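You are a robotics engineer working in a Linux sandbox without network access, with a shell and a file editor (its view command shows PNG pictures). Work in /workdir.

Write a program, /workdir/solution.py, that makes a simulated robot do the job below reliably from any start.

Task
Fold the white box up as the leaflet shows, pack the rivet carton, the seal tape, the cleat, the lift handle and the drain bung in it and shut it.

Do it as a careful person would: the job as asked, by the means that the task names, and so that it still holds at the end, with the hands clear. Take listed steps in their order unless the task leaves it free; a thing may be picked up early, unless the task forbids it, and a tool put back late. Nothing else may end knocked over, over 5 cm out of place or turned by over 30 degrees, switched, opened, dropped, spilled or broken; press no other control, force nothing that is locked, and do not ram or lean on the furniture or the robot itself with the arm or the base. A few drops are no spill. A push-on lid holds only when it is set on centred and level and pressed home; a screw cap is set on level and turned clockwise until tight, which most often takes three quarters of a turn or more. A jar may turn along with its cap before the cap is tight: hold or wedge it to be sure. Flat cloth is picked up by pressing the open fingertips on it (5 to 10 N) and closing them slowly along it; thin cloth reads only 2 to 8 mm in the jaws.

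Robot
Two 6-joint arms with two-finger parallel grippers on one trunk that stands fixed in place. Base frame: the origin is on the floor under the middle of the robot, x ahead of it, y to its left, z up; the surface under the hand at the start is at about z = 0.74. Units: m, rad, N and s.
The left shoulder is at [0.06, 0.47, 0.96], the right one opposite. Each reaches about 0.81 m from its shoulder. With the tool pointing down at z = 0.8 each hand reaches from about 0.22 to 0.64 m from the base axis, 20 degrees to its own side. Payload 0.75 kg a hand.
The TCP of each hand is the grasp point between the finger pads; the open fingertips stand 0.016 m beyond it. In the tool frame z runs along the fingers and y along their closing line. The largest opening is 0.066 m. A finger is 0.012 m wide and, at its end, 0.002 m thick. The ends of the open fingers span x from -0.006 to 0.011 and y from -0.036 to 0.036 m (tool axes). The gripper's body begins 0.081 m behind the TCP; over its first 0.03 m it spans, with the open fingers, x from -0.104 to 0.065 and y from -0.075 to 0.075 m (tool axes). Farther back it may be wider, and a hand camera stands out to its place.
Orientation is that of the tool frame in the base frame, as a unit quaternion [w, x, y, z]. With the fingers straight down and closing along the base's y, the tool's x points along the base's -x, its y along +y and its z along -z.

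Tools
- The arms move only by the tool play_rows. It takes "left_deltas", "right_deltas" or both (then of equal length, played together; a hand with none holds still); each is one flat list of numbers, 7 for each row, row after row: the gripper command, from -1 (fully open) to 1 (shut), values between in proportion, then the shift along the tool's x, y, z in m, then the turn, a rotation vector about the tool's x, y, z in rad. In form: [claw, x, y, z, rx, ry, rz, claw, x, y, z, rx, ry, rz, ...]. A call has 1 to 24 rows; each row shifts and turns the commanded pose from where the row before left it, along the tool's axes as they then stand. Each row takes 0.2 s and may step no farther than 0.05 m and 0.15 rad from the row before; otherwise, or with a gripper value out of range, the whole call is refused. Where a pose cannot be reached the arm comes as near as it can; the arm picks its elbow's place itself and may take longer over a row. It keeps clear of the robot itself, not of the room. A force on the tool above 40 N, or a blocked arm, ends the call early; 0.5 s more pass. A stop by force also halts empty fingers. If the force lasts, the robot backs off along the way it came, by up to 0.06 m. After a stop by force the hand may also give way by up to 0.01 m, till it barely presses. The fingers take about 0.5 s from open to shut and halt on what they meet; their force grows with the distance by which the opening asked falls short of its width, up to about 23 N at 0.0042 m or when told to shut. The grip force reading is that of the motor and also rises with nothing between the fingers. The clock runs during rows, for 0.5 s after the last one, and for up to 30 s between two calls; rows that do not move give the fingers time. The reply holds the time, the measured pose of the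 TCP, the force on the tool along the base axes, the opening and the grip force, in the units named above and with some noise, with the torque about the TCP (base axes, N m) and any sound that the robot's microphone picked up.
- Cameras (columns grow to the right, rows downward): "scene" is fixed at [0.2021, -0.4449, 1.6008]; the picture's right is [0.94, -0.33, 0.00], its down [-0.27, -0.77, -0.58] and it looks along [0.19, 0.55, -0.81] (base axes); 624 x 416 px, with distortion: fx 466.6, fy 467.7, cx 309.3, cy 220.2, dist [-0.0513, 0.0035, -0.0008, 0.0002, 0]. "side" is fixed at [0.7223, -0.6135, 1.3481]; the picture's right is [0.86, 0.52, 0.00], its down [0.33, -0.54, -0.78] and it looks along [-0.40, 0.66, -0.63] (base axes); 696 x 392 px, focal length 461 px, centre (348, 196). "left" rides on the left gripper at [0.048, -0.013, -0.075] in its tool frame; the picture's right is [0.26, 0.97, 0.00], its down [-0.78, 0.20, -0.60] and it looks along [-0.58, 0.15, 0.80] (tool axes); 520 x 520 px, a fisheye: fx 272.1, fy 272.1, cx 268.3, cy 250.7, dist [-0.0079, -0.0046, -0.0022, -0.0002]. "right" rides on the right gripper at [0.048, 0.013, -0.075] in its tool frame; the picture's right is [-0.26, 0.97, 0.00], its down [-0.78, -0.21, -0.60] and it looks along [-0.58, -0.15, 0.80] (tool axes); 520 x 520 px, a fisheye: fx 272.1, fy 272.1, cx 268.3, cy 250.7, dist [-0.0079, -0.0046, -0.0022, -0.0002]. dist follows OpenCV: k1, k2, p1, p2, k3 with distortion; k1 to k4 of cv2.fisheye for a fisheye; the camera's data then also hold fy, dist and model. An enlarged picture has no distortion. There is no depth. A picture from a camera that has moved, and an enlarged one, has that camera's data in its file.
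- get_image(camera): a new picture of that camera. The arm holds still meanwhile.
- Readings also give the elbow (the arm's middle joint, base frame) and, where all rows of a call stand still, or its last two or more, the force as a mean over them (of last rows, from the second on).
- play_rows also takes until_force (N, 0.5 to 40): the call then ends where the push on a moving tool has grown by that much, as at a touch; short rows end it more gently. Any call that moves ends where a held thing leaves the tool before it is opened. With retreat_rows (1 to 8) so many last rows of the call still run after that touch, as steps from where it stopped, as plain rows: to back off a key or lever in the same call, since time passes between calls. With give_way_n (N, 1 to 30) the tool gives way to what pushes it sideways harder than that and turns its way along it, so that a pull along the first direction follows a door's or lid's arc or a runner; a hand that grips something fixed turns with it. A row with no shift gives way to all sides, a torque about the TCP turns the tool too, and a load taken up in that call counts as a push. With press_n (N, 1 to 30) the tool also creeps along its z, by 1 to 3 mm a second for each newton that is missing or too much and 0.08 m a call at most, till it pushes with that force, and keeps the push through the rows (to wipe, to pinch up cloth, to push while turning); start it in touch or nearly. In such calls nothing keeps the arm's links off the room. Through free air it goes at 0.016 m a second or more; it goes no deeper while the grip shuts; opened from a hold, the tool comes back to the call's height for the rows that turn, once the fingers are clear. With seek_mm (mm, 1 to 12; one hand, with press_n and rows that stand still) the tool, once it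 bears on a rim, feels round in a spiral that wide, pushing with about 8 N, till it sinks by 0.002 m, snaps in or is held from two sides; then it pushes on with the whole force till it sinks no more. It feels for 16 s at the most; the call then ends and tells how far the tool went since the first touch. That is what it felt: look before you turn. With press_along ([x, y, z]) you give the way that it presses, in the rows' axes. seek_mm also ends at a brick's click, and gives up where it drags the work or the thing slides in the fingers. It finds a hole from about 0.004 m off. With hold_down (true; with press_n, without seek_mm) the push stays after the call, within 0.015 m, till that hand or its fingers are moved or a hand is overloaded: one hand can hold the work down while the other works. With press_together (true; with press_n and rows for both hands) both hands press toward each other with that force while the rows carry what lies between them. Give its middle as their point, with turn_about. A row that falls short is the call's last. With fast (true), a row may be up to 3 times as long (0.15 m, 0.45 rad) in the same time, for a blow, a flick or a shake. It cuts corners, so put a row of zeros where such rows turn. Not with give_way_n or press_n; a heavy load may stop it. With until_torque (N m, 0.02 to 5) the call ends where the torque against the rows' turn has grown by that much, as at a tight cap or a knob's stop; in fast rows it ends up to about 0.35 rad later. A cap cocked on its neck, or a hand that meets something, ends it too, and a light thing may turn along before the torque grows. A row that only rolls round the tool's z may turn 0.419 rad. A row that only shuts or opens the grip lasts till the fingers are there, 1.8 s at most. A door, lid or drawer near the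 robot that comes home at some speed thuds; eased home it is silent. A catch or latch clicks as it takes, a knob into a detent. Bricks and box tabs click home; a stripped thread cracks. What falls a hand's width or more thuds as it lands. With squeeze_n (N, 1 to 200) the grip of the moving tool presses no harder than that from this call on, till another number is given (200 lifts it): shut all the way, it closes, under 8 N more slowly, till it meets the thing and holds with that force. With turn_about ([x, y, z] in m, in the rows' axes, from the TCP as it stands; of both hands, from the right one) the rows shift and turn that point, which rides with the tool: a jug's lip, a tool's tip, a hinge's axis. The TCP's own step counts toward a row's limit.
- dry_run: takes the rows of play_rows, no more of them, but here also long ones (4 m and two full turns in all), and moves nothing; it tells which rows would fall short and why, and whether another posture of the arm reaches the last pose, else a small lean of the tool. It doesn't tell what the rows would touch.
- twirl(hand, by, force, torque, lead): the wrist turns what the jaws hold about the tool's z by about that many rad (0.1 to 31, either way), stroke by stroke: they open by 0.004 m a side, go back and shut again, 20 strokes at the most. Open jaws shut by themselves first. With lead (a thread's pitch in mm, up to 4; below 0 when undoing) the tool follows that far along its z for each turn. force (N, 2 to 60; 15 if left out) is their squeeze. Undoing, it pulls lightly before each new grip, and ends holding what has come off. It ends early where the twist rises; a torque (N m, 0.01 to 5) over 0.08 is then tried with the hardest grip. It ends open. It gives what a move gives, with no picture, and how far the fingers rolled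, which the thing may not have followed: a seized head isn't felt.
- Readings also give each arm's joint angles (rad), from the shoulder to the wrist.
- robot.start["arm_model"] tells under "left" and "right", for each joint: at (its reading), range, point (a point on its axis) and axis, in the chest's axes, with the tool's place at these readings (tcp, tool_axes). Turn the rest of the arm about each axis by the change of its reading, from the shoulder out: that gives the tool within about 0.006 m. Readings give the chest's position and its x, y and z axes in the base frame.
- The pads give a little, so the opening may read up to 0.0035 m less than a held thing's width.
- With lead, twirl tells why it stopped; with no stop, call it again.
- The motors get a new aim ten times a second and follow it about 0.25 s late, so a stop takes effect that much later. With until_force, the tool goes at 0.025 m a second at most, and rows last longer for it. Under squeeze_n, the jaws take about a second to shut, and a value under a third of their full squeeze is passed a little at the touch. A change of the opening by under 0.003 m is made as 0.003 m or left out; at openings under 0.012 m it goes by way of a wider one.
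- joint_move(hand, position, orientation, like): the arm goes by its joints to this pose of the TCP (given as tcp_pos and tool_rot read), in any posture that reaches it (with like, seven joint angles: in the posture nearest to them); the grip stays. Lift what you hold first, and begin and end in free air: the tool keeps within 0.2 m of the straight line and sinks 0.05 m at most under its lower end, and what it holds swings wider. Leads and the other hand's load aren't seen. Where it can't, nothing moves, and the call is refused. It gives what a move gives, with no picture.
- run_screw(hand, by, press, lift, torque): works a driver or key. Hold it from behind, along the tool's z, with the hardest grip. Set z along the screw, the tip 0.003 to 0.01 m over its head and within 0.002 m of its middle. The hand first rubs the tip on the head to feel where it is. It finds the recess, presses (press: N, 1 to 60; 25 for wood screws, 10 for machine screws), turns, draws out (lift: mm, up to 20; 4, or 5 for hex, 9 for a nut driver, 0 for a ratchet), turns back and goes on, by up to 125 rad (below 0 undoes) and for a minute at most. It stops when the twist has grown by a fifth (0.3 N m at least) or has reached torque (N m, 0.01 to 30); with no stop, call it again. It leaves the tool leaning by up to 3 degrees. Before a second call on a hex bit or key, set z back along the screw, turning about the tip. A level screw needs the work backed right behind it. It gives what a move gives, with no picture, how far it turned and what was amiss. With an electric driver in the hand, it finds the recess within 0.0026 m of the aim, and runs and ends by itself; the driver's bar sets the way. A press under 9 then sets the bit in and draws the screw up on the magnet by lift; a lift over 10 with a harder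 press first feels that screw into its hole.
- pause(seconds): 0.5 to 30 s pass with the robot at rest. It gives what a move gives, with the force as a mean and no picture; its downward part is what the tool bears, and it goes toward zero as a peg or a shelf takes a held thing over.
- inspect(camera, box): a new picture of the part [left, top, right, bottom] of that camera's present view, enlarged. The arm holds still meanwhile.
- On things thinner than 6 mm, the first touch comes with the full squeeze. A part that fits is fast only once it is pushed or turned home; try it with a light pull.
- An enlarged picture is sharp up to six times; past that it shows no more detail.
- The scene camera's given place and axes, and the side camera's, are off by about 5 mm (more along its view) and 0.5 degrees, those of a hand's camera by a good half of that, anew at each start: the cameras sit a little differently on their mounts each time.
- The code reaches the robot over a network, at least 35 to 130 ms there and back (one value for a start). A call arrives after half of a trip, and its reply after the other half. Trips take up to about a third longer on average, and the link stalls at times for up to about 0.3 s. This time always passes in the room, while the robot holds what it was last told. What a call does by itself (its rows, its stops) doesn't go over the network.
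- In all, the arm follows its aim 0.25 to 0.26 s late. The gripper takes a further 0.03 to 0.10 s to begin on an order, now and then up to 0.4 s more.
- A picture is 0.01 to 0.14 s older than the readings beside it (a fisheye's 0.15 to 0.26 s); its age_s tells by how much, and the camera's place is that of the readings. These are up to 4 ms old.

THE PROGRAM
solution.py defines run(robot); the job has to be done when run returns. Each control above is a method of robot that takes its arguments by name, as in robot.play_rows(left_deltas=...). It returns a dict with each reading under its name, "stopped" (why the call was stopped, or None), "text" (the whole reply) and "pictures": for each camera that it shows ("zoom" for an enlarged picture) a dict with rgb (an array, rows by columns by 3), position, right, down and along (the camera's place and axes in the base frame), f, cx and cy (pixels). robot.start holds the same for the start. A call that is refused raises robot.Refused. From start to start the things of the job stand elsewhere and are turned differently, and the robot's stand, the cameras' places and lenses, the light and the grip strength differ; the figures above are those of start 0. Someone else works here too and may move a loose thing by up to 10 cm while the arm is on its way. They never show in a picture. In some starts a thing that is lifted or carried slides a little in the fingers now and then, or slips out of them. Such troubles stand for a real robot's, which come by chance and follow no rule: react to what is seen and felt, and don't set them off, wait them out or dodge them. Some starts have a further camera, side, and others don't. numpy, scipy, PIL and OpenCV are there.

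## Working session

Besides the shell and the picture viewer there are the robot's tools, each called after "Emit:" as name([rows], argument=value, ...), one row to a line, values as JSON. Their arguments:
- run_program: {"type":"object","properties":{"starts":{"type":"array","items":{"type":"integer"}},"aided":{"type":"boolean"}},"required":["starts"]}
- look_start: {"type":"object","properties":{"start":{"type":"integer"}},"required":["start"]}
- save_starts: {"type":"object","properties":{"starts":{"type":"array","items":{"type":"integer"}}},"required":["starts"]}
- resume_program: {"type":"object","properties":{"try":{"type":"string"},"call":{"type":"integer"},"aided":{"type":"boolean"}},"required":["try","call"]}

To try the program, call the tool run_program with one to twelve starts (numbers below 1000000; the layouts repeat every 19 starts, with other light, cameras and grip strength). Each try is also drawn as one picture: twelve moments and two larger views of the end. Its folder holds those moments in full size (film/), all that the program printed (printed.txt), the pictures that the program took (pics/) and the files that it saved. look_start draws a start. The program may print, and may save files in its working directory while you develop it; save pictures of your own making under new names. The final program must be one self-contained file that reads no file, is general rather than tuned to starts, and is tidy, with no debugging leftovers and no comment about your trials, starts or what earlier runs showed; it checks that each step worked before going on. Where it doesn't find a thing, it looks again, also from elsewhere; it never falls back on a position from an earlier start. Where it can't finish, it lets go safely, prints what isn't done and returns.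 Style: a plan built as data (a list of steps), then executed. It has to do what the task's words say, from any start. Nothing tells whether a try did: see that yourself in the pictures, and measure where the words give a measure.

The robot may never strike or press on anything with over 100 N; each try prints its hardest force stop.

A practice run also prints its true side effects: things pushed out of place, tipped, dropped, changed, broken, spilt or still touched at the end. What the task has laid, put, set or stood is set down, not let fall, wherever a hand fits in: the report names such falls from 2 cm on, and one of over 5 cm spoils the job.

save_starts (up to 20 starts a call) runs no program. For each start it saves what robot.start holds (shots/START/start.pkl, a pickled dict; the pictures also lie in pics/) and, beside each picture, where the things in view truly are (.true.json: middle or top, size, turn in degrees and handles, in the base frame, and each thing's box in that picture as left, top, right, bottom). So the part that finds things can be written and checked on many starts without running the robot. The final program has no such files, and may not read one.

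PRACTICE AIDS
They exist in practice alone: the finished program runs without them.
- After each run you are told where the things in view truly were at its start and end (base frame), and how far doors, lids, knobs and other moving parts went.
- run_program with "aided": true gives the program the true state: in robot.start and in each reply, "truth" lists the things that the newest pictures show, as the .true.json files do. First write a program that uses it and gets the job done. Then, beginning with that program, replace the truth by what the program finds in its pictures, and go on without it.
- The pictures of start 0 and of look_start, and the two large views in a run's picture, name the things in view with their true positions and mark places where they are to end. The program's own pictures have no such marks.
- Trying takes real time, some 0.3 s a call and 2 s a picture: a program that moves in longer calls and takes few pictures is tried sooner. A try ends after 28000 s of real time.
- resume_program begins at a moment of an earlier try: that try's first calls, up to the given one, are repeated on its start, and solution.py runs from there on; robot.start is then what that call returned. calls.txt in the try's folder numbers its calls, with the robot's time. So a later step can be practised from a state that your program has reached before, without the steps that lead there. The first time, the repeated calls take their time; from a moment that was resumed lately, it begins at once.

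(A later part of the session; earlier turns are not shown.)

Emit:
run_program(starts=[408,391], aided=true)

```text
start 408: the program ran to its end; ended at 1129 s after 655 calls; force stops 0; side effects: none; picture: runs/141_start408/film.png
truly, at the start (base frame, m): white box middle [0.275, 0.279, 0.741], turned -27.0 degrees; rivet carton middle [0.364, -0.12, 0.75], turned 20.0 degrees; white box inside top [0.276, 0.28, 0.743], turned -27.0 degrees; seal tape middle [0.525, -0.033, 0.749], turned 166.0 degrees; cleat middle [0.623, 0.074, 0.749], turned -3.0 degrees; lift handle middle [0.476, 0.068, 0.75], turned 15.0 degrees; drain bung middle [0.353, 0.027, 0.75], turned 4.0 degrees; white box right back ear middle [0.433, 0.312, 0.741], turned to 0.0 degrees (shut 90.0, open 0.0); white box back wall middle [0.321, 0.369, 0.741], turned to -0.0 degrees (shut 90.0, open 0.0); white box right side middle [0.388, 0.222, 0.741], turned to 0.0 degrees (shut 90.0, open 0.0); white box right lid wing middle [0.469, 0.405, 0.741], turned to 0.0 degrees (shut 90.0, open 0.0); white box lid middle [0.364, 0.455, 0.741], turned to 0.0 degrees (shut 90.0, open 0.0); leaflet middle [0.635, 0.401, 0.873], turned -97.0 degrees; white box right front ear middle [0.342, 0.13, 0.741], turned to -0.0 degrees (shut 90.0, open 0.0); spare fuse block middle [0.39, -0.825, 0.746], turned -90.0 degrees; white box front wall middle [0.23, 0.188, 0.741], turned to -0.0 degrees (shut 90.0, open 0.0)
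truly, at the end (base frame, m): white box middle [0.345, 0.101, 0.741], turned -10.0 degrees; white box inside top [0.345, 0.102, 0.743], turned -10.0 degrees; cleat middle [0.281, 0.112, 0.752], turned 78.0 degrees; lift handle middle [0.408, 0.09, 0.753], turned -101.0 degrees; horn rocker middle [0.32, -0.348, 0.759], turned -92.0 degrees; lamp rocker middle [0.32, -0.292, 0.759], turned -88.0 degrees; main switch grip middle [0.405, -0.338, 0.756], turned -96.0 degrees; lamp rocker middle [0.32, -0.236, 0.759], turned -94.0 degrees; power outlet barrel middle [0.405, -0.27, 0.76], turned -90.0 degrees; lamp rocker middle [0.32, -0.18, 0.759], turned -87.0 degrees; cube relay middle [0.48, -0.271, 0.758], turned -93.0 degrees; voltmeter middle [0.405, -0.195, 0.754], turned -86.0 degrees; white box left back ear middle [0.285, 0.187, 0.766], turned to 89.4 degrees (shut 90.0, open 0.0); white box back wall middle [0.359, 0.177, 0.766], turned to 87.5 degrees (shut 90.0, open 0.0); cube relay middle [0.48, -0.205, 0.758], turned -85.0 degrees; white box left lid wing middle [0.251, 0.122, 0.771], turned to 93.5 degrees (shut 90.0, open 0.0)
truly, parts that move: white box right back ear turns from 90 (shut) to 0 (open) degrees: 0 at the start, -21.3 to 153.1 on the way, 89.4 at the end; white box back wall turns from 90 (shut) to 0 (open) degrees: -0 at the start, -1 to 90.5 on the way, 87.5 at the end; white box right side turns from 90 (shut) to 0 (open) degrees: 0 at the start, 0 to 145.6 on the way, 89.7 at the end; white box right lid wing turns from 90 (shut) to 0 (open) degrees: 0 at the start, 0 to 165.8 on the way, 94.8 at the end; white box lid turns from 90 (shut) to 0 (open) degrees: 0 at the start, -7.7 to 93.4 on the way, 93.4 at the end; white box right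 front ear turns from 90 (shut) to 0 (open) degrees: -0 at the start, -21 to 152.6 on the way, 89.6 at the end; white box front wall turns from 90 (shut) to 0 (open) degrees: -0 at the start, -1.5 to 90.6 on the way, 89.4 at the end; white box left back ear turns from 90 (shut) to 0 (open) degrees: 0 at the start, -37.5 to 156.1 on the way, 89.4 at the end

start 391: the program ran to its end; ended at 1248 s after 732 calls; force stops 1, the hardest at 41 N; side effects: none; picture: runs/141_start391/film.png
truly, at the start (base frame, m): white box middle [0.436, 0.242, 0.741], turned 36.0 degrees; rivet carton middle [0.559, 0.044, 0.75], turned -89.0 degrees; white box inside top [0.435, 0.244, 0.743], turned 36.0 degrees; seal tape middle [0.622, -0.07, 0.749], turned -14.0 degrees; cleat middle [0.489, -0.026, 0.749], turned 74.0 degrees; lift handle middle [0.269, 0.052, 0.75], turned -88.0 degrees; drain bung middle [0.295, -0.041, 0.75], turned -7.0 degrees; white box left side middle [0.334, 0.168, 0.741], turned to 0.0 degrees (shut 90.0, open 0.0); white box left back ear middle [0.275, 0.249, 0.741], turned to 0.0 degrees (shut 90.0, open 0.0); white box back wall middle [0.376, 0.324, 0.741], turned to -0.0 degrees (shut 90.0, open 0.0); white box left front ear middle [0.395, 0.085, 0.741], turned to -0.0 degrees (shut 90.0, open 0.0); white box front wall middle [0.496, 0.161, 0.741], turned to -0.0 degrees (shut 90.0, open 0.0); white box wall top middle [0.512, 0.138, 0.741], turned to -0.0 degrees (shut 90.0, open 0.0); white box inner wall middle [0.528, 0.116, 0.741], turned to -0.0 degrees (shut 90.0, open 0.0); white box left lid wing middle [0.224, 0.335, 0.741], turned to 0.0 degrees (shut 90.0, open 0.0); white box lid middle [0.319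, 0.401, 0.741], turned to 0.0 degrees (shut 90.0, open 0.0)
truly, at the end (base frame, m): white box middle [0.341, 0.095, 0.741], turned -17.0 degrees; rivet carton middle [0.371, 0.09, 0.753], turned -108.0 degrees; white box inside top [0.342, 0.097, 0.743], turned -17.0 degrees; seal tape middle [0.313, 0.08, 0.752], turned 47.0 degrees; cleat middle [0.278, 0.114, 0.752], turned 73.0 degrees; lift handle middle [0.233, 0.029, 0.75], turned -50.0 degrees; drain bung middle [0.295, -0.041, 0.75], turned -7.0 degrees; white box right lid wing middle [0.481, 0.222, 0.832], turned to 94.8 degrees (shut 90.0, open 0.0); leaflet middle [0.721, 0.337, 0.873], turned -89.0 degrees; white box right back ear middle [0.435, 0.145, 0.766], turned to 86.2 degrees (shut 90.0, open 0.0); white box lid flap middle [0.408, 0.309, 0.879], turned to 65.2 degrees (shut 90.0, open 0.0); white box lid middle [0.393, 0.259, 0.815], turned to -0.4 degrees (shut 90.0, open 0.0); white box right side middle [0.438, 0.065, 0.766], turned to 89.3 degrees (shut 90.0, open 0.0); white box back wall middle [0.37, 0.187, 0.757], turned to 37.9 degrees (shut 90.0, open 0.0); horn rocker middle [0.37, -0.398, 0.759], turned -92.0 degrees; white box left lid wing middle [0.298, 0.28, 0.832], turned to 90.8 degrees (shut 90.0, open 0.0)
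truly, parts that move: white box left side turns from 90 (shut) to 0 (open) degrees: 0 at the start, 0 to 147.8 on the way, 89.1 at the end; white box left back ear turns from 90 (shut) to 0 (open) degrees: 0 at the start, -26.9 to 153.7 on the way, 85.5 at the end; white box back wall turns from 90 (shut) to 0 (open) degrees: -0 at the start, -1.1 to 38.5 on the way, 37.9 at the end; white box left front ear turns from 90 (shut) to 0 (open) degrees: -0 at the start, -26.6 to 152.5 on the way, 89.6 at the end; white box front wall turns from 90 (shut) to 0 (open) degrees: -0 at the start, -1.8 to 90.9 on the way, 89.4 at the end; white box wall top turns from 90 (shut) to 0 (open) degrees: -0 at the start, -0.1 to 97.3 on the way, 88.3 at the end; white box inner wall turns from 90 (shut) to 0 (open) degrees: -0 at the start, -0 to 111.3 on the way, 90.8 at the end; white box left lid wing turns from 90 (shut) to 0 (open) degrees: 0 at the start, 0 to 160.8 on the way, 90.8 at the end
```

```bash
cd /workdir && grep -A14 "snap.*far side up" runs/141_start408/out.txt | cut -c1-150; echo; grep -n "plan\|TROUBLE\|!!" runs/141_start391/out.txt | cut -c1-200; echo; grep -A6 "snap.*fold the flap" runs/141_start391/out.txt | cut -c1-200; grep -A75 "snap.*pack the cleat" runs/141_start391/out.txt | cut -c1-170
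```

```text
== snap 173 fold the far side up t=276.1
    place -42 > -4 [390. 260.   2.] ['-1 left deck@0', '-4 right joints@0']
    place -42 > 3 [395. 220.   5.] ['4 left joints@2', '4 right joints@0']
   plan right (0, -40, 25) False
    thing 176 lift handle 0.85 off[ 1 -1]-1 tilt 0
180 take | r [ 154.1 -194.9    8. ] e[-0.5 -0.8 -0.8] F[-3.4 -6.5  3.3] g43.7
181 shut | r [ 155.2 -194.2    9.2] e[ 0.6 -0.2  0.4] F[-4.2 -6.   2.7] g6.9
186 drop | r [  99.  -313.5    9.9] e[-0.5  1.7  1.1] F[-3.1 -5.5  3. ] g6.9
    place -42 > 1 [395. 239.   2.] ['4 left deck@0', '1 right joints@0']
    place -42 > 3 [395. 220.   5.] ['4 left joints@2', '4 right joints@0']
   plan right (0, 0, 0) False
    thing 189 drain bung 0.95 off[0 0]-1 tilt 11
191 take | r [  14.3 -234.1    3.7] e[ 0.  -0.   0.7] F[ 1.1 -0.2  1.2] g38.2
192 shut | r [  13.9 -235.     1.3] e[-0.5 -0.9 -1.7] F[-1.  -1.1  2.9] g18.4
196 drop | r [ -17.3 -309.     5.4] e[ 0.7 -0.5  2.4] F[1.6 0.3 0.9] g18.4

21:  !! call 107 ['stopped in row 12 (left hand): the held thing left the tool; the commanded pose is now the measured one'] stopped in row 12 (left hand): the held thing left the tool; the commanded 
32:  !! call 153 ['stopped in row 1 (left hand): the force on the tool passed its limit at 41 N (the readings are from after the stop); the commanded pose is now the measured one'] stopped in row 1 (l
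33:  TROUBLE 153 fold the near side up - stopped in row 1 (left hand): the force on the tool passed its limit at 41 N (the readings are from  ['fold_side', 'pinch_ear']
68:  TROUBLE 331 roll the inner wall over - the double wall did not shut ['roll_front', 'pinch_front']
85:  !! call 384 ['heard: click, click'] None
101:  !! call 448 ['stopped in row 17 (left hand): the held thing left the tool; the commanded pose is now the measured one'] stopped in row 17 (left hand): the held thing left the tool; the commanded
113:  !! call 495 ['stopped in row 21 (left hand): the held thing left the tool; the commanded pose is now the measured one'] stopped in row 21 (left hand): the held thing left the tool; the commanded
124:   plan left (270, -40, 0) False
129:   plan left (0, -24, 0) True
136:   plan right (45, -40, 0) False
141:   plan right (15, -24, 0) True
148:   plan right (0, -16, 0) True
155:   plan right (0, -24, 0) True
165:  TROUBLE 631 pack the lift handle - the lift handle was lost ['pack', 'advance', 'carry', 'shift']
171:  TROUBLE 656 pack the lift handle - the lift handle was not found ['pack', 'advance']
177:  TROUBLE 681 pack the lift handle - the lift handle was not found ['pack', 'advance']
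183:  TROUBLE 706 pack the lift handle - the lift handle was not found ['pack', 'advance']
189:  TROUBLE 731 pack the lift handle - the lift handle was not found ['pack', 'advance']

== snap 516 fold the flap t=849.7
    place -22 > 2 [345. 100. -17.] ['9 right joints@0', '16 right joints@0', '2 right deck@0', '6 right joints@0', '3 right joints@0']
    seen 527 414/802 off[-3 -5]-0
== snap 528 bring the tray near the things t=872.4
   plan left (270, -40, 0) False
    thing 530 rivet carton 0.98 off[-3 -5]1 tilt 0
534 take | l [226.5  15.8   8. ] e[ 0.2 -1.1  1.5] F[-6.7  3.9  1.7] g66.0
== snap 605 pack the cleat t=1001.1
   plan right (0, -24, 0) True
    thing 607 lift handle 0.39 off[-302  294]39 tilt 0
    thing 609 lift handle 0.56 off[-306  312]39 tilt 0
614 take | r [ 298.2 -304.4    8. ] e[ 1.1 -0.5  1. ] F[-5.7 -2.1  2. ] g26.1
615 shut | r [ 299.5 -304.4    6.9] e[ 2.4 -0.5 -0.2] F[-2.4 -0.8  1.6] g0.0
615 drop | r [ 299.5 -304.4    6.9] e[ 2.4 -0.5 -0.2] F[-2.4 -0.8  1.6] g0.0
    thing 618 lift handle 0.47 off[-313  316]31 tilt 0
    thing 628 lift handle 0.39 off[-407 -152]36 tilt 0
    thing 628 drain bung 0.66 off[-4 -1]2 tilt 11
    thing 631 lift handle 0.37 off[-443  -90]-27 tilt 0
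  TROUBLE 631 pack the lift handle - the lift handle was lost ['pack', 'advance', 'carry', 'shift']
    pic 632 off[-1 -5]0
    seen 642 475/1091 off[-3 -6]0 lid=-0(4) nbe=86(90)
    thing 653 lift handle 0.39 off[-407 -153]37 tilt 0
    thing 653 drain bung 0.64 off[-4 -1]2 tilt 11
    thing 656 lift handle 0.37 off[-443  -90]-27 tilt 0
  TROUBLE 656 pack the lift handle - the lift handle was not found ['pack', 'advance']
    pic 657 off[-3 -6]0
    seen 667 529/1102 off[-3 -4]0 nbe=86(90)
    thing 678 lift handle 0.39 off[-407 -153]37 tilt 0
    thing 678 drain bung 0.65 off[-5  0]1 tilt 11
    thing 681 lift handle 0.37 off[-443  -90]-27 tilt 0
  TROUBLE 681 pack the lift handle - the lift handle was not found ['pack', 'advance']
    pic 682 off[-3 -4]0
    seen 692 505/1076 off[-3 -4]0 nbe=86(90)
    thing 703 lift handle 0.39 off[-406 -151]35 tilt 0
    thing 703 drain bung 0.64 off[-5 -1]2 tilt 11
    thing 706 lift handle 0.37 off[-443  -90]-27 tilt 0
  TROUBLE 706 pack the lift handle - the lift handle was not found ['pack', 'advance']
    pic 707 off[-3 -4]0
    seen 717 509/1070 off[-3 -4]0 nbe=86(90)
    thing 728 lift handle 0.39 off[-406 -152]36 tilt 0
    thing 728 drain bung 0.64 off[-4 -1]2 tilt 11
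    thing 731 lift handle 0.37 off[-443  -91]-27 tilt 0
  TROUBLE 731 pack the lift handle - the lift handle was not found ['pack', 'advance']
    pic 732 off[-3 -4]0
== snap 732 end t=1247.3
```

```bash
cd /workdir && sed -n 60,146p dev/things.py; cat dev/evt.py; grep -h "thing 3[0-9] lift handle" runs/{09[4-9],1[0-4][0-9]}_*/out.txt | awk '{print $5}' | sort | tr '\n' ' '
```

```text
    def __init__(self, name, size, parts, grip, slot, squeeze):
        self.name, self.looks, self.squeeze, self.t = name, [(1.0, parts)], squeeze, None
        self.size, self.grip, self.slot = (np.array(a) / 1000 for a in (size, grip, slot))
        self.symmetry = 1 if self.round else 360 if grip[0] else 180

    def fell(self):
        """From now on it may lie on its side."""
        if self.name in ON_ITS_SIDE:
            parts, grip = ON_ITS_SIDE[self.name]
            self.looks[1:], self.grip = [(0.75, parts)], np.array(grip) / 1000

    @property
    def round(self):
        return self.size[0] == self.size[1]

    @property
    def sure(self):
        """How well it must be seen from close by: much else on the table is grey."""
        return SEEN if any(part[0] in ("blue", "red") for _, parts in self.looks for part in parts) else 0.5

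    def width(self, turn):
        return self.size[0] if turn % 180 == 90 else self.grip[2]

    def grips(self):
        """The ways (turn, lean, skew) to take it, the plainest first. A long thing swings into line in skew jaws."""
        long = self.size[0] > 0.06
        turns = range(0, 360, 15 if self.round else 180 if long else 90)
        ways = itertools.product(turns, range(-56, 57, 8), (-50, -25, 0, 25, 50) if long else [0])
        return sorted(ways, key=lambda way: abs(way[1]) + 2 * abs(way[2]) + 2000 * self.width(way[0]))

    def align(self, t):
        """Of the turns in which it looks the same, take the one nearest to t; tells whether it lies about there."""
        turns = np.radians(np.arange(0, 360, self.symmetry))
        self.t = max((self.t @ pose((0, 0, 0), rz(a)) for a in turns), key=lambda option: option[:3, 0] @ t[:3, 0])
        return np.linalg.norm(difference(self.t, t) * [1, 1, 1, 0, 0, 0.08]) < 0.01

    def masks(self, parts, yaw, cell):
        """Weights on each of these parts, and on a band round them all."""
        x, y, _ = (table_grid((0, 0), round(0.064 / cell) * cell, cell, 0) @ rz(yaw) * 1000).transpose(2, 0, 1)
        if self.round:
            outs = [np.maximum(np.abs(np.hypot(x, y) - radius) - thick / 2, radius / 2 - x * way[0] - y * way[1])
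                    for _, _, radius, thick, way in parts]
        else:
            outs = [np.maximum(np.abs(x - at) - length / 2, np.abs(y) - width / 2) for _, _, at, length, width in parts]
        out = np.min(outs, 0)
        return [m / m.sum() for m in [ramp(o, 1, -1) for o in outs] + [ramp(out, 2, 6) * ramp(out, 14, 9)]]

    def seek(self, parts, overhead, centre, half, cell, yaws):
        """How well (0 to 1) the thing is seen at its likeliest place near centre, and that place."""
        k = round(0.064 / cell)
        grid = table_grid(centre, round(half / cell + k) * cell, cell, TABLE)
        keys = [part[:2] for part in parts]
        layers = {key: overhead.share(key[0], grid + UP * key[1] / 1000) for key in set(keys)}
        table = np.maximum(*(overhead.share("wood", grid + UP * height) for height in (0.002, 0.018)))
        best = (-1, None)
        for yaw in yaws:
            *on, beside = (np.maximum(cv2.matchTemplate(layer, mask, cv2.TM_CCORR), 0)
                           for layer, mask in zip([*map(layers.get, keys), table], self.masks(parts, yaw, cell)))
            _, score, _, (i, j) = cv2.minMaxLoc(np.prod(on, 0) ** (1 / len(on)) * beside ** 1.5)
            if score > best[0]:
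                best = score, grid[j + k, i + k], yaw
        return best

    def find(self, overhead, centre, half):
        found = []
        for weight, parts in self.looks:
            _, p, yaw = self.seek(parts, overhead, centre, half, 0.002, np.radians(np.arange(0, 360, 6)))
            score, p, yaw = self.seek(parts, overhead, p, 0.006, 0.001, yaw + np.radians(np.arange(-8, 9)))
            found.append((weight * score, pose(p, rz(yaw))))
        return max(found, key=first)


THINGS = [
    ("rivet carton", (56, 38, 20), [("blue", 11, 0, 60, 41), ("cool", 11, -15, 30, 41), ("cool", 11, 15, 30, 41),
                                    ("cool", 1, 0, 54, 37), ("cool", 20, 0, 54, 37)], (0, 12, 38), (29, 0), 7),
    ("seal tape", (50, 50, 19), [(*part, way) for part in (("grey", 14, 19, 12), ("core", 19, 0, 18))
                                 for way in ((1, 0), (0, 1), (-1, 0), (0, -1))], (0, 12, 50), (-24, -23), 12),
    ("cleat", (86, 18, 19), [("dark", 14, x, 28, 12) for x in (-29, 0, 29)], (0, 15, 12), (-63, 0), 20),
    ("lift handle", (94, 22, 22), [("steel", 18, -18, 36, 7), ("steel", 18, 18, 36, 7),
                                   ("steel", 2, -40, 13, 21), ("steel", 2, 40, 13, 21)], (0, 18, 8), (67, 0), 20),
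    ("drain bung", (54, 38, 20), [("red", 10, -14, 24, 20), ("brass", 9, 23, 7, 36), ("brass", 9, 10, 20, 5)],
     (-10, 10, 20), (-21, 32), 15),
]
# Parts and grip after a fall. The cleat is then taken by one leg, as a fingertip would jam between the two.
ON_ITS_SIDE = {"cleat": ([("dark", 9, x, 28, 12) for x in (-29, 0, 29)], (11, 9, 15)),
               "lift handle": ([("steel", 6, x, 16, 5) for x in (-24, -8, 8, 24)], (0, 4, 8))}
exec(open('/workdir/dev/vt.py').read())
import sys
done=set()
for d in sorted((d for a in sys.argv[1:] for d in glob.glob(f'/workdir/runs/{a}*')),reverse=True):
    run=d.split('/')[-1]; st=run.split('start')[1]
    if st in done or not glob.glob(d+'/snap_39.*')+glob.glob(d+'/snap_40.*'): continue
    j,log=load(run+'/'*0 ,39 if glob.glob(d+'/snap_39.pkl') else 40)
    V=[view_of(run,e) for n,e in log.items() if n<=40 and e.get('name') in HANDS]
    if len(V)<10: continue
    done.add(st)
    for v in V: v.mount=j.rig.cal.mount[v.name]; v.t=j.rig.cal.camera(v.name,v.q,None)
    T={t['name']:t for n,e in log.items() if n<=40 for t in e.get('truth') or []}
    o=Overhead(V); out=[]; things=[Thing(*e) for e in THINGS]
    for th in things:
        s,th.t=th.find(o,(0.48,-0.12),0.3); out.append(f"{s:.2f}/{1000*np.linalg.norm(th.t[:2,3]-T[th.name]['centre'][:2]):.0f}" if th.name in T else f'{s:.2f}')
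    for th in things:
        class O:
            def share(self,c,g,u=0.0): return (o.share(c,g,u)*(np.linalg.norm(g[...,:2]-th.t[:2,3],axis=-1)>0.05)).astype(np.float32)
        s,t=th.find(O(),(0.48,-0.12),0.3); out.append(f"| {s:.2f} "+min(T,key=lambda n:np.linalg.norm(np.array(T[n].get('centre',[9,9]))[:2]-t[:2,3]))[-8:])
    print(run,*out,flush=True)
0.42 0.42 0.63 0.66 0.66 0.71 0.72 0.75 0.75 0.75 0.76 0.77 0.77 0.77 0.78 0.79 0.80 0.81 0.83 0.83 0.83 0.83 0.83 0.83 0.83 0.83 0.83 0.84 0.84 0.84 0.85 0.85 0.85 0.89 0.89 
```

```bash
cd /workdir && cat > /tmp/h3.py <<'E'
exec(open('/workdir/dev/vt.py').read())
run='141_start391'
j,log=load(run,39)
ims=[]
for lo,hi in ((0,40),(618,628)):
    V=[view_of(run,e) for n,e in log.items() if lo<n<=hi and e.get('name') in HANDS]
    for v in V: v.mount=j.rig.cal.mount[v.name]; v.t=j.rig.cal.camera(v.name,v.q,None)
    o=Overhead(V); G=table_grid((0.45,0),0.33,0.0015,TABLE+0.01)
    for v,sh,cl in o.views:
        for k in range(3): sh[k]=v.rgb[...,k].astype(np.float32)
    ims+=[np.dstack([o.share(k,G) for k in (2,1,0)]).astype(np.uint8)[::-1],np.dstack([255*o.share(k,G) for k in ('steel','steel','wood')]).astype(np.uint8)[::-1]]
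    th=Thing(*THINGS[3]); print(th.find(o,(0.269,0.052) if not lo else (0.233,0.029),0.02))
    if not lo:
        S=[crop(v,v.rgb[:,:,::-1].copy(),np.array([0.269,0.052,0.75]),0.08) for v in V if (np.abs(v.project(np.array([0.269,0.052,0.75]))-260)<240).all()]
S=[cv2.resize(s,(220,220)) for s in S]+[np.zeros((220,220,3),np.uint8)]*8
ims.insert(2,np.vstack([np.hstack(S[:2]),np.hstack(S[2:4])])); ims.append(np.vstack([np.hstack(S[4:6]),np.hstack(S[6:8])]))
sheet(ims,440,3)
E
python3 /tmp/h3.py
```

```text
(0.25854524970054626, array([[-0.05, -1.  ,  0.  ,  0.27],
       [ 1.  , -0.05,  0.  ,  0.05],
       [ 0.  ,  0.  ,  1.  ,  0.74],
       [ 0.  ,  0.  ,  0.  ,  1.  ]]))
(8.091626327311197e-12, array([[-0.33, -0.95,  0.  ,  0.24],
       [ 0.95, -0.33,  0.  ,  0.  ],
       [ 0.  ,  0.  ,  1.  ,  0.74],
       [ 0.  ,  0.  ,  0.  ,  1.  ]]))
```

View /workdir/pics/a.png

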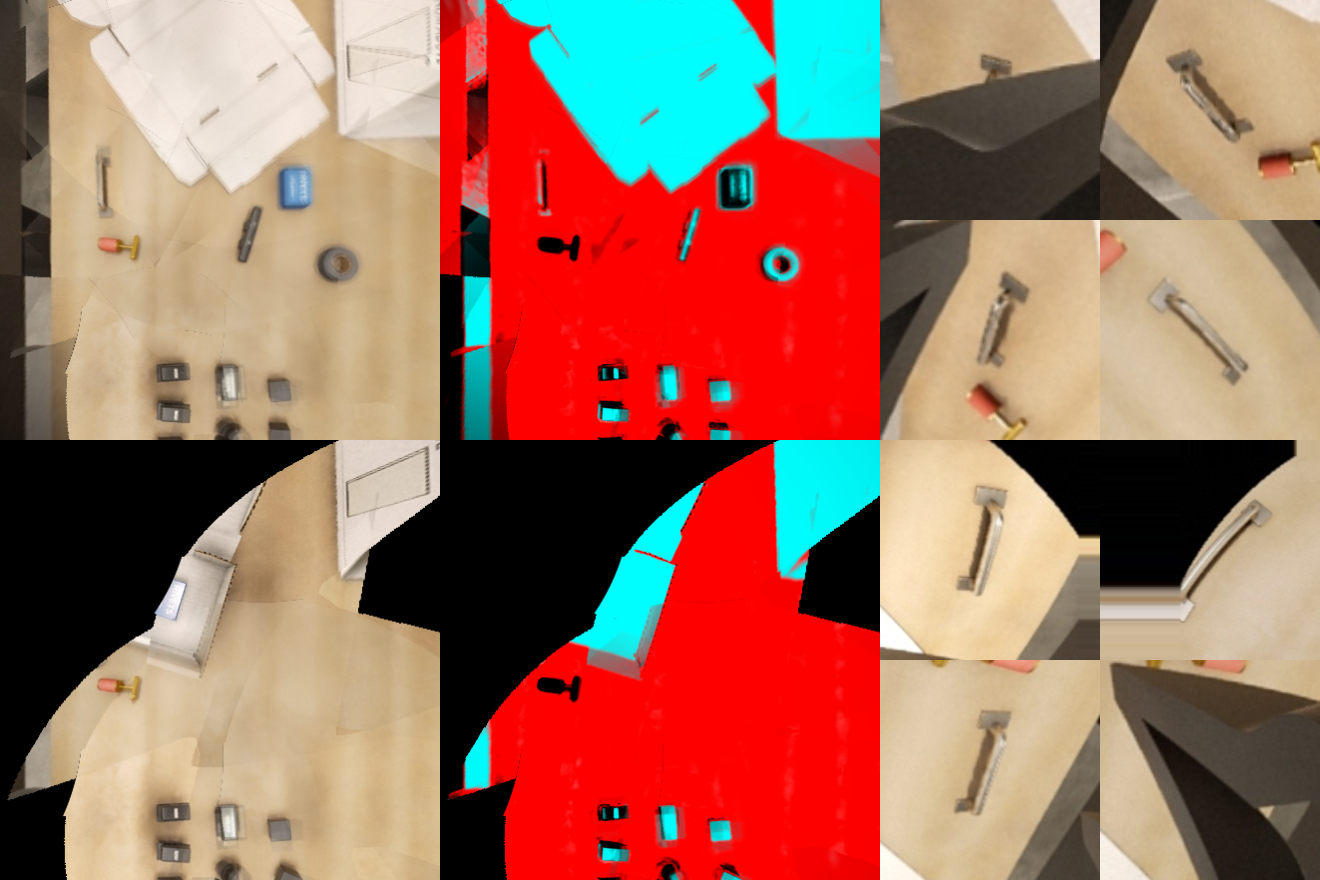

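```bash
cd /workdir && cat > /tmp/h4.py <<'E'
exec(open('/workdir/dev/vt.py').read())
import inspect
src=open('/workdir/dev/things.py').read(); a=src.index('def colours'); b=src.index('    return {"wood"'); exec(src[a:b].replace('def colours','def raw')+'    return cool,light,red,weight')
run='141_start391'
j,log=load(run,39)
ims=[]
for n,e in log.items():
    if e.get('name') in HANDS and (n<40 or n in(607,609)):
        v=view_of(run,e); v.mount=j.rig.cal.mount[v.name]; v.t=j.rig.cal.camera(v.name,v.q,None)
        p=np.array([0.271,0.054,0.75] if n<40 else [0.539,-0.283,0.75]); o=Overhead([v])
        if sample(o.views[0][2],v.project(p[None,None]))<0.5: continue
        cool,light,red,w=raw(v); ray=v.t[:3,3]-p
        print(n,v.name,'w %.1f'%(ray[2]**4/(ray@ray)**3),'score %.2f'%Thing(*THINGS[3]).find(o,p,0.01)[0],'rgb',np.median(crop(v,v.rgb.copy(),p,0.07),(0,1)))
        L=[v.rgb[:,:,::-1].copy()]+[np.dstack([np.clip(x,0,255).astype(np.uint8)]*3) for x in (100+cool*400,200+light*250,255*o.views[0][1]['steel'])]
        ims.append(np.vstack([cv2.resize(crop(v,x,p,0.07),(170,170)) for x in L]))
sheet(ims,680,9)
E
python3 /tmp/h4.py
```

```text
11 left w 1.3 score 0.28 rgb [199. 167. 126.]
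13 left w 0.7 score 0.22 rgb [212. 179. 136.]
20 right w 4.2 score 0.23 rgb [208. 184. 147.]
22 right w 4.1 score 0.00 rgb [240. 212. 167.]
29 right w 2.9 score 0.21 rgb [215. 191. 151.]
607 right w 12.5 score 0.39 rgb [199. 168. 129.]
609 right w 16.1 score 0.57 rgb [189. 160. 124.]
```

View /workdir/pics/a.png

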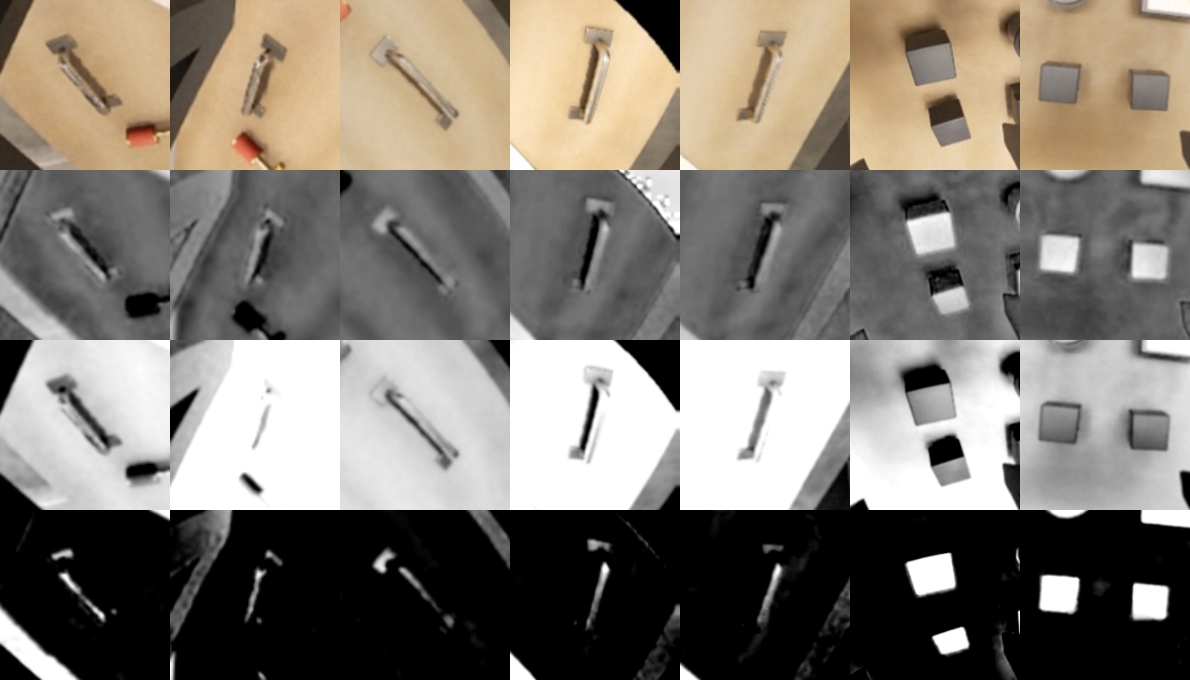

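```bash
cd /workdir && cat > /tmp/h5.py <<'E'
exec(open('/workdir/dev/vt.py').read())
import sys,re
feet=[("steel",2,-40,13,21),("steel",2,40,13,21)]
VAR={'old':THINGS[3][2],'three':[("steel",18,x,24,7) for x in(-24,0,24)]+feet,'four':[("steel",18,x,18,7) for x in(-27,-9,9,27)]+feet}
R=(open('/tmp/runs.txt').read().split()+['141_start391','141_start408'])[int(sys.argv[1])::2]
res=[]
for run in R:
    out=open(f'/workdir/runs/{run}/out.txt').read(); n0=int(re.search(r'snap (\d+) find the blank',out).group(1))
    j,log=load(run,n0)
    def mk(e):
        v=view_of(run,e); v.mount=j.rig.cal.mount[v.name]; v.t=j.rig.cal.camera(v.name,v.q,None); return v
    def tr(n): return ([t for m,e in log.items() if m<=n for t in e.get('truth') or [] if t['name']=='lift handle'] or [None])[-1]
    sets=[('survey',n0,[mk(e) for n,e in log.items() if n<=n0 and e.get('name') in HANDS],np.array([0.48,-0.12]),0.3)]
    for n,name in re.findall(r'thing (\d+) (\w+)',out):
        n=int(n)
        if n>n0 and log[n].get('name') in HANDS and (name=='lift' or log[n]['t'][1,3]<-0.12):
            v=mk(log[n]); c=v.t[:3,3]+v.t[:3,2]*(TABLE-v.t[2,3])/v.t[2,2]; c=(c+log[n]['tips'][v.name][:3,3])/2
            sets.append((name,n,[v],c[:2],0.15))
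    for kind,n,V,c,half in sets:
        o=Overhead(V); T=tr(n)
        if T is None: continue
        p=np.array(T['centre'])
        class O:
            def share(self,c,g,u=0.0): return (o.share(c,g,u)*(np.linalg.norm(g[...,:2]-p[:2],axis=-1)>0.05)).astype(np.float32)
        row={}
        for k,parts in VAR.items():
            th=Thing(*THINGS[3]); th.looks=[(1,parts)]
            s,t=th.find(o,p,0.014) if kind in('survey','lift') else (np.nan,pose(p,np.eye(3)))
            row[k]=(s,np.linalg.norm(t[:2,3]-p[:2])*1000,th.find(O(),c,half)[0])
        res.append((run,kind,n,T['tilt'],row))
pickle.dump(res,open(f'/tmp/h5_{sys.argv[1]}.pkl','wb'))
E
export OMP_NUM_THREADS=1 OPENBLAS_NUM_THREADS=1; python3 /tmp/h5.py 0 & python3 /tmp/h5.py 1; wait; cat > /tmp/h6.py <<'E'
import pickle,numpy as np
np.set_printoptions(precision=2,suppress=True,linewidth=200)
R=sum((pickle.load(open(f'/tmp/h5_{k}.pkl','rb')) for k in(0,1)),[])
for k in R[0][4]:
    S=np.array([r[4][k] for r in R if r[1]=='survey']); C=np.array([r[4][k] for r in R if r[1]=='lift' and r[3]<20 and r[0]!='141_start391']); F=np.array([r[4][k][2] for r in R if r[1]!='survey'])
    print(k,'survey true',np.sort(S[:,0])[:6],'false',np.sort(S[:,2])[-6:]); print('   close true',np.sort(C[:,0])[:8],'err',np.median(C[:,1]).round(2),'false',np.sort(F)[-8:],len(F))
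E
python3 /tmp/h6.py
```

```text
old survey true [0.26 0.6  0.61 0.68 0.72 0.73] false [0.42 0.42 0.42 0.43 0.43 0.49]
   close true [0.72 0.72 0.76 0.76 0.76 0.77 0.77 0.79] err 3.16 false [0.5  0.52 0.54 0.57 0.65 0.7  0.7  0.71] 279
three survey true [0.27 0.6  0.62 0.69 0.72 0.73] false [0.41 0.41 0.41 0.42 0.43 0.48]
   close true [0.7  0.71 0.75 0.76 0.78 0.78 0.78 0.78] err 3.16 false [0.52 0.52 0.53 0.56 0.68 0.7  0.71 0.72] 279
four survey true [0.28 0.6  0.63 0.69 0.72 0.72] false [0.42 0.43 0.44 0.45 0.45 0.48]
   close true [0.68 0.7  0.75 0.76 0.76 0.78 0.79 0.79] err 3.16 false [0.54 0.56 0.56 0.58 0.7  0.71 0.72 0.73] 279
```

```bash
cd /workdir && cat >> /tmp/h6.py <<'E'
for r in sorted(R,key=lambda r:-max(r[4]['three'][2],r[4]['old'][2]))[:26]: print(r[:3],[round(v[2],2) for v in r[4].values()],end=' ; ')
print()
for k in R[0][4]: print(k,np.sort([r[4][k][2] for r in R if r[1] in('lift','drain')])[-10:])
E
python3 /tmp/h6.py | tail -4
```

```text
('100_start293', 'lift', 445) [0.7, 0.72, 0.73] ; ('099_start277', 'lift', 518) [0.71, 0.71, 0.72] ; ('099_start277', 'lift', 516) [0.7, 0.7, 0.71] ; ('098_start265', 'rivet', 455) [0.65, 0.68, 0.7] ; ('141_start391', 'lift', 609) [0.57, 0.39, 0.29] ; ('094_start236', 'lift', 493) [0.54, 0.56, 0.58] ; ('104_start312', 'lift', 541) [0.52, 0.53, 0.54] ; ('098_start247', 'rivet', 480) [0.47, 0.52, 0.56] ; ('094_start244', 'rivet', 432) [0.47, 0.52, 0.56] ; ('098_start258', 'lift', 612) [0.5, 0.51, 0.52] ; ('108_start324', 'drain', 504) [0.49, 0.51, 0.52] ; ('094_start234', 'rivet', 421) [0.47, 0.51, 0.54] ; ('100_start301', 'rivet', 448) [0.46, 0.5, 0.54] ; ('102_start305', 'drain', 508) [0.49, 0.5, 0.51] ; ('094_start243', 'cleat', 443) [0.5, 0.48, 0.48] ; ('094_start231', 'seal', 429) [0.49, 0.5, 0.51] ; ('104_start305',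 'drain', 501) [0.48, 0.5, 0.5] ; ('108_start316', 'cleat', 476) [0.49, 0.29, 0.2] ; ('094_start229', 'rivet', 389) [0.48, 0.49, 0.5] ; ('098_start259', 'survey', 39) [0.49, 0.48, 0.48] ; ('094_start244', 'lift', 503) [0.48, 0.49, 0.49] ; ('100_start302', 'lift', 426) [0.47, 0.48, 0.49] ; ('099_start272', 'cleat', 457) [0.42, 0.48, 0.52] ; ('100_start301', 'lift', 514) [0.47, 0.48, 0.48] ; ('141_start391', 'lift', 618) [0.48, 0.39, 0.24] ; ('108_start321', 'cleat', 440) [0.46, 0.47, 0.48] ; 
old [0.48 0.49 0.49 0.5  0.52 0.54 0.57 0.7  0.7  0.71]
three [0.49 0.5  0.5  0.51 0.51 0.53 0.56 0.7  0.71 0.72]
four [0.49 0.5  0.51 0.52 0.52 0.54 0.58 0.71 0.72 0.73]
```

```bash
cd /workdir && cat > /tmp/h7.py <<'E'
exec(open('/workdir/dev/vt.py').read())
import sys,re
feet=[("steel",2,-40,13,21),("steel",2,40,13,21)]
ims=[]
for run,n in [('100_start293',445),('099_start277',518),('098_start265',455),('094_start236',493),('104_start312',541),('098_start247',480),('108_start324',504),('098_start258',612),('094_start243',443),('094_start231',429)]:
    out=open(f'/workdir/runs/{run}/out.txt').read(); n0=int(re.search(r'snap (\d+) find the blank',out).group(1))
    j,log=load(run,n0)
    v=view_of(run,log[n]); v.mount=j.rig.cal.mount[v.name]; v.t=j.rig.cal.camera(v.name,v.q,None)
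    p=np.array([t for m,e in log.items() if m<=n for t in e.get('truth') or [] if t['name']=='lift handle'][-1]['centre'])
    c=v.t[:3,3]+v.t[:3,2]*(TABLE-v.t[2,3])/v.t[2,2]; c=(c+log[n]['tips'][v.name][:3,3])/2; o=Overhead([v])
    class O:
        def share(self,c,g,u=0.0): return (o.share(c,g,u)*(np.linalg.norm(g[...,:2]-p[:2],axis=-1)>0.05)).astype(np.float32)
    th=Thing(*THINGS[3]); th.looks=[(1,[("steel",18,x,24,7) for x in(-24,0,24)]+feet)]; s,t=th.find(O(),c,0.15)
    im=v.rgb[:,:,::-1].copy(); P=v.project(np.array([(-47,-10,2),(47,-10,2),(47,10,2),(-47,10,2)])/1000@t[:3,:3].T+t[:3,3]); cv2.polylines(im,[P.astype(np.int32)],True,(0,0,255))
    ims.append(crop(v,im,t[:3,3],0.09))
sheet(ims,230,5)
E
python3 /tmp/h7.py
```

```text
(no output)
```

View /workdir/pics/a.png

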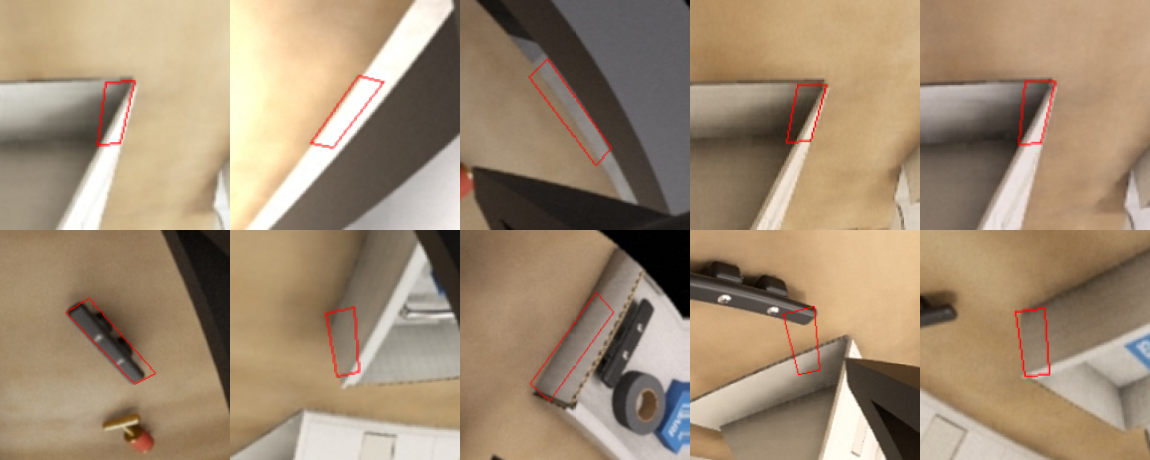

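```bash
cd /workdir && sed -n 129,150p dev/base.py; python3 - <<'E'
exec(open('dev/ed.py').read())
ed('things','''SEEN = 0.3
''','''WITHIN_REACH = (0.5, -0.1), 0.32
''','''def clear_of_hand(view):
    """The pixels of a hand camera's picture that neither the open fingers nor the lens's rim cover."""''',
'''def uncovered(view, box):
    """The pixels of a hand camera's picture that neither the lens's rim, the open fingers nor the folded tray cover."""''',
'''    return cv2.erode(mask, np.ones((9, 9))).astype(np.float32)
''','''    mask = cv2.erode(mask, np.ones((9, 9)))
    if box and box["front"] > 80:
        tray = frustum((-102, 102, -77, 77, 0), (-102, 102, -77, 77, 50)) @ box.t[:3, :3].T + box.t[:3, 3]
        ahead = tray[(tray - view.t[:3, 3]) @ view.t[:3, 2] > 0]
        if len(ahead):
            cv2.fillConvexPoly(mask, cv2.convexHull(view.project(ahead).astype(np.int32)), 0)
    return mask.astype(np.float32)
''','''    def __init__(self, views):
        self.views = [(v, colours(v), clear_of_hand(v)) for v in views]''','''    def __init__(self, views, box=None):
        self.views = [(v, colours(v), uncovered(v, box)) for v in views]''',
'''return SEEN if any''','''return 0.3 if any''',
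'''"""How well it must be seen from close by: much''','''"""How well it must be seen: much''',
'''    def seek(self, parts, overhead, centre, half, cell, yaws):
        """How well (0 to 1) the thing is seen at its likeliest place near centre, and that place."""
        k = round(0.064 / cell)
        grid = table_grid(centre, round(half / cell + k) * cell, cell, TABLE)
''','''    def seek(self, parts, overhead, centre, half, cell, yaws, ruled_out=()):
        """How well (0 to 1) the thing is seen at its likeliest place on the table near centre, and that place."""
        k = round(0.064 / cell)
        grid = table_grid(centre, round(half / cell + k) * cell, cell, TABLE)
        places = grid[k:-k, k:-k]
        possible = np.all([places[..., 0] > 0.22] + [np.linalg.norm(places - p, axis=-1) > 0.04 for p in ruled_out], 0)
''','''* beside ** 1.5)''','''* beside ** 1.5 * possible)''','''grid[j + k, i + k], yaw''','''places[j, i], yaw''',
'''    def find(self, overhead, centre, half):''','''    def find(self, overhead, centre, half, ruled_out=()):''',
'''np.radians(np.arange(0, 360, 6)))''','''np.radians(np.arange(0, 360, 6)), ruled_out)''',
'''[("steel", 18, -18, 36, 7), ("steel", 18, 18, 36, 7),
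                                   ("steel", 2, -40, 13, 21), ("steel", 2, 40, 13, 21)], (0, 18, 8), (67, 0), 20),''',
'''[("steel", 18, x, 24, 7) for x in (-24, 0, 24)] + [("steel", 2, x, 13, 21) for x in (-40, 40)],
     (0, 18, 8), (67, 0), 20),''')
ed('job','''    "left": [((0.46, 0.08, 0.17), 10, -45, 140)],''','''    "left": [((0.33, 0.04, 0.17), 0, 0, 150), ((0.46, 0.08, 0.17), 10, -45, 140)],''',
'''        rig.ground.survey(overhead, box, self.loose_things())
''','''        rig.ground.survey(overhead, box, self.loose_things())
        for thing in self.things.values():
            if thing.t is None and self.follow_up(thing, overhead):
                rig.ground.survey(overhead, box, self.loose_things())
''','''            score, t = thing.find(overhead, (0.48, -0.12), 0.3)
            thing.t = t if score > SEEN else None
''','''            score, t = thing.find(overhead, *WITHIN_REACH)
            if score > thing.sure:
                thing.t = t
''','''        self.note_things(Overhead(views))
        return thing.t is not None and self.look_at(thing, thing.t[:3, 3])
''','''        overhead = Overhead(views, self.box)
        self.note_things(overhead)
        return self.follow_up(thing, overhead)

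    def follow_up(self, thing, overhead):
        """Look closely at the likeliest places for a thing, one after another; tells whether it was seen."""
        ruled_out = [other.t[:3, 3] for other in self.loose_things(but=thing)]
        for _ in range(3):
            score, t = thing.find(overhead, *WITHIN_REACH, ruled_out)
            if score > 0.15 and self.look_at(thing, t[:3, 3]):
                return True
            ruled_out.append(t[:3, 3])
        return False
''','''Overhead([self.rig.look(hand)])''','''Overhead([self.rig.look(hand)], self.box)''')
E
grep -n "SEEN\|clear_of_hand\|__len__\|__bool__" dev/{base,vision,body,things,rig,moves,packing,job,devtools}.py
cat > /tmp/h8.py <<'E'
exec(open('/workdir/dev/vt.py').read())
import sys,re
R=(open('/tmp/runs.txt').read().split()+['141_start391','141_start408'])[int(sys.argv[1])::2]
res=[]
for run in R:
    out=open(f'/workdir/runs/{run}/out.txt').read(); n0=int(re.search(r'snap (\d+) find the blank',out).group(1))
    j,log=load(run,n0)
    for n,name,s0 in re.findall(r'thing (\d+) ([a-z ]+) ([\d.]+)',out):
        n=int(n); e=log[n]
        if n>n0 and e.get('name') in HANDS:
            v=view_of(run,e); v.mount=j.rig.cal.mount[v.name]; v.t=e['t']; b=Box(0,0,0); b.t,b.angles=e['box']
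            c=v.t[:3,3]+v.t[:3,2]*(TABLE-v.t[2,3])/v.t[2,2]; c=(c+e['tips'][v.name][:3,3])/2; o=Overhead([v],b)
            for th in (Thing(*a) for a in THINGS if a[0] in (name,'lift handle')):
                T=([t for m,e in log.items() if m<=n for t in e.get('truth') or [] if t['name']==th.name] or [None])[-1]
                if T is None: continue
                p=np.array([*T['centre'][:2],TABLE]); f,ft=th.find(o,c,0.15,[p]+[np.array([*t['centre'][:2],TABLE]) for t in e['truth'] if t['name']=='cleat'])
                res.append((run,n,th.name,name==th.name,float(s0),th.find(o,p,0.014)[0] if name==th.name else np.nan,f,ft[:2,3].round(3)))
pickle.dump(res,open(f'/tmp/h5_{sys.argv[1]}.pkl','wb'))
E
export OMP_NUM_THREADS=1 OPENBLAS_NUM_THREADS=1; python3 /tmp/h8.py 0 & python3 /tmp/h8.py 1; wait; cat > /tmp/h6.py <<'E'
import pickle,numpy as np
np.set_printoptions(precision=2,suppress=True,linewidth=200)
R=sum((pickle.load(open(f'/tmp/h5_{k}.pkl','rb')) for k in(0,1)),[])
for k in set(r[2] for r in R):
    print(k,'worse',[(r[0][-3:],r[1],r[4],round(r[5],2)) for r in R if r[2]==k and r[3] and r[5]<r[4]-0.06 and r[4]>0.5])
    print('   false',[(r[0][-3:],r[1],round(r[6],2),*r[7].tolist()) for r in sorted((r for r in R if r[2]==k),key=lambda r:-r[6])[:5]])
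E
python3 /tmp/h6.py
```

```text
    def lens(self, p):
        """Pixels of points given in the camera's axes."""
        if self.model == "fisheye":
            r = np.maximum(np.hypot(p[..., 0], p[..., 1]), 1e-9)
            th, k = np.arctan2(r, p[..., 2]), self.dist
            t2 = np.minimum(th, 1.6) ** 2
            xy = p[..., :2] * (th * (1 + t2 * (k[0] + t2 * (k[1] + t2 * (k[2] + t2 * k[3])))) / r)[..., None]
        else:
            xy = p[..., :2] / np.maximum(p[..., 2:], 1e-4)
            if self.dist is not None:
                k1, k2, p1, p2, k3 = self.dist
                x, y = np.clip(xy[..., 0], -1.5, 1.5), np.clip(xy[..., 1], -1.5, 1.5)
                r2 = x * x + y * y
                g = 1 + r2 * (k1 + r2 * (k2 + r2 * k3))
                xy = np.stack([x * g + 2 * p1 * x * y + p2 * (r2 + 2 * x * x),
                               y * g + p1 * (r2 + 2 * y * y) + 2 * p2 * x * y], -1)
        return xy * self.f + self.c - 0.5

    def project(self, p):
        return self.lens((np.asarray(p, float) - self.t[:3, 3]) @ self.t[:3, :3])


cleat worse []
   false [('324', 448, 0.54, 0.551, -0.362), ('324', 436, 0.53, 0.37, -0.322), ('252', 453, 0.52, 0.592, -0.409), ('324', 438, 0.47, 0.37, -0.319), ('305', 452, 0.39, 0.37, -0.331)]
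drain bung worse [('391', 628, 0.66, 0.05), ('391', 653, 0.64, 0.09), ('391', 678, 0.65, 0.11), ('391', 703, 0.64, 0.09), ('391', 728, 0.64, 0.06)]
   false [('278', 472, 0.06, 0.471, -0.128), ('229', 472, 0.04, 0.329, -0.103), ('408', 609, 0.0, 0.352, -0.083), ('305', 508, 0.0, 0.334, -0.108), ('324', 504, 0.0, 0.333, -0.106)]
rivet carton worse []
   false [('229', 389, 0.4, 0.418, -0.059), ('301', 462, 0.39, 0.641, -0.175), ('305', 421, 0.39, 0.42, -0.062), ('244', 447, 0.39, 0.64, -0.173), ('305', 430, 0.37, 0.424, -0.068)]
seal tape worse []
   false [('251', 430, 0.47, 0.533, -0.063), ('270', 446, 0.42, 0.535, -0.066), ('269', 416, 0.42, 0.324, -0.283), ('408', 530, 0.4, 0.488, -0.043), ('277', 461, 0.39, 0.515, 0.009)]
lift handle worse [('319', 520, 0.59, 0.38), ('319', 522, 0.59, 0.35), ('319', 534, 0.6, 0.29), ('319', 536, 0.57, 0.31), ('322', 553, 0.62, 0.48), ('322', 555, 0.66, 0.5), ('322', 566, 0.64, 0.47), ('322', 568, 0.61, 0.48), ('322', 581, 0.65, 0.46), ('391', 609, 0.56, 0.0), ('316', 528, 0.64, 0.46), ('316', 532, 0.6, 0.42), ('321', 481, 0.65, 0.39), ('321', 483, 0.67, 0.42), ('324', 475, 0.71, 0.42), ('324', 477, 0.71, 0.51)]
   false [('293', 445, 0.72, 0.578, -0.008), ('277', 532, 0.58, 0.459, -0.021), ('236', 493, 0.56, 0.574, -0.001), ('312', 541, 0.53, 0.579, -0.009), ('244', 503, 0.49, 0.664, 0.047)]
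```

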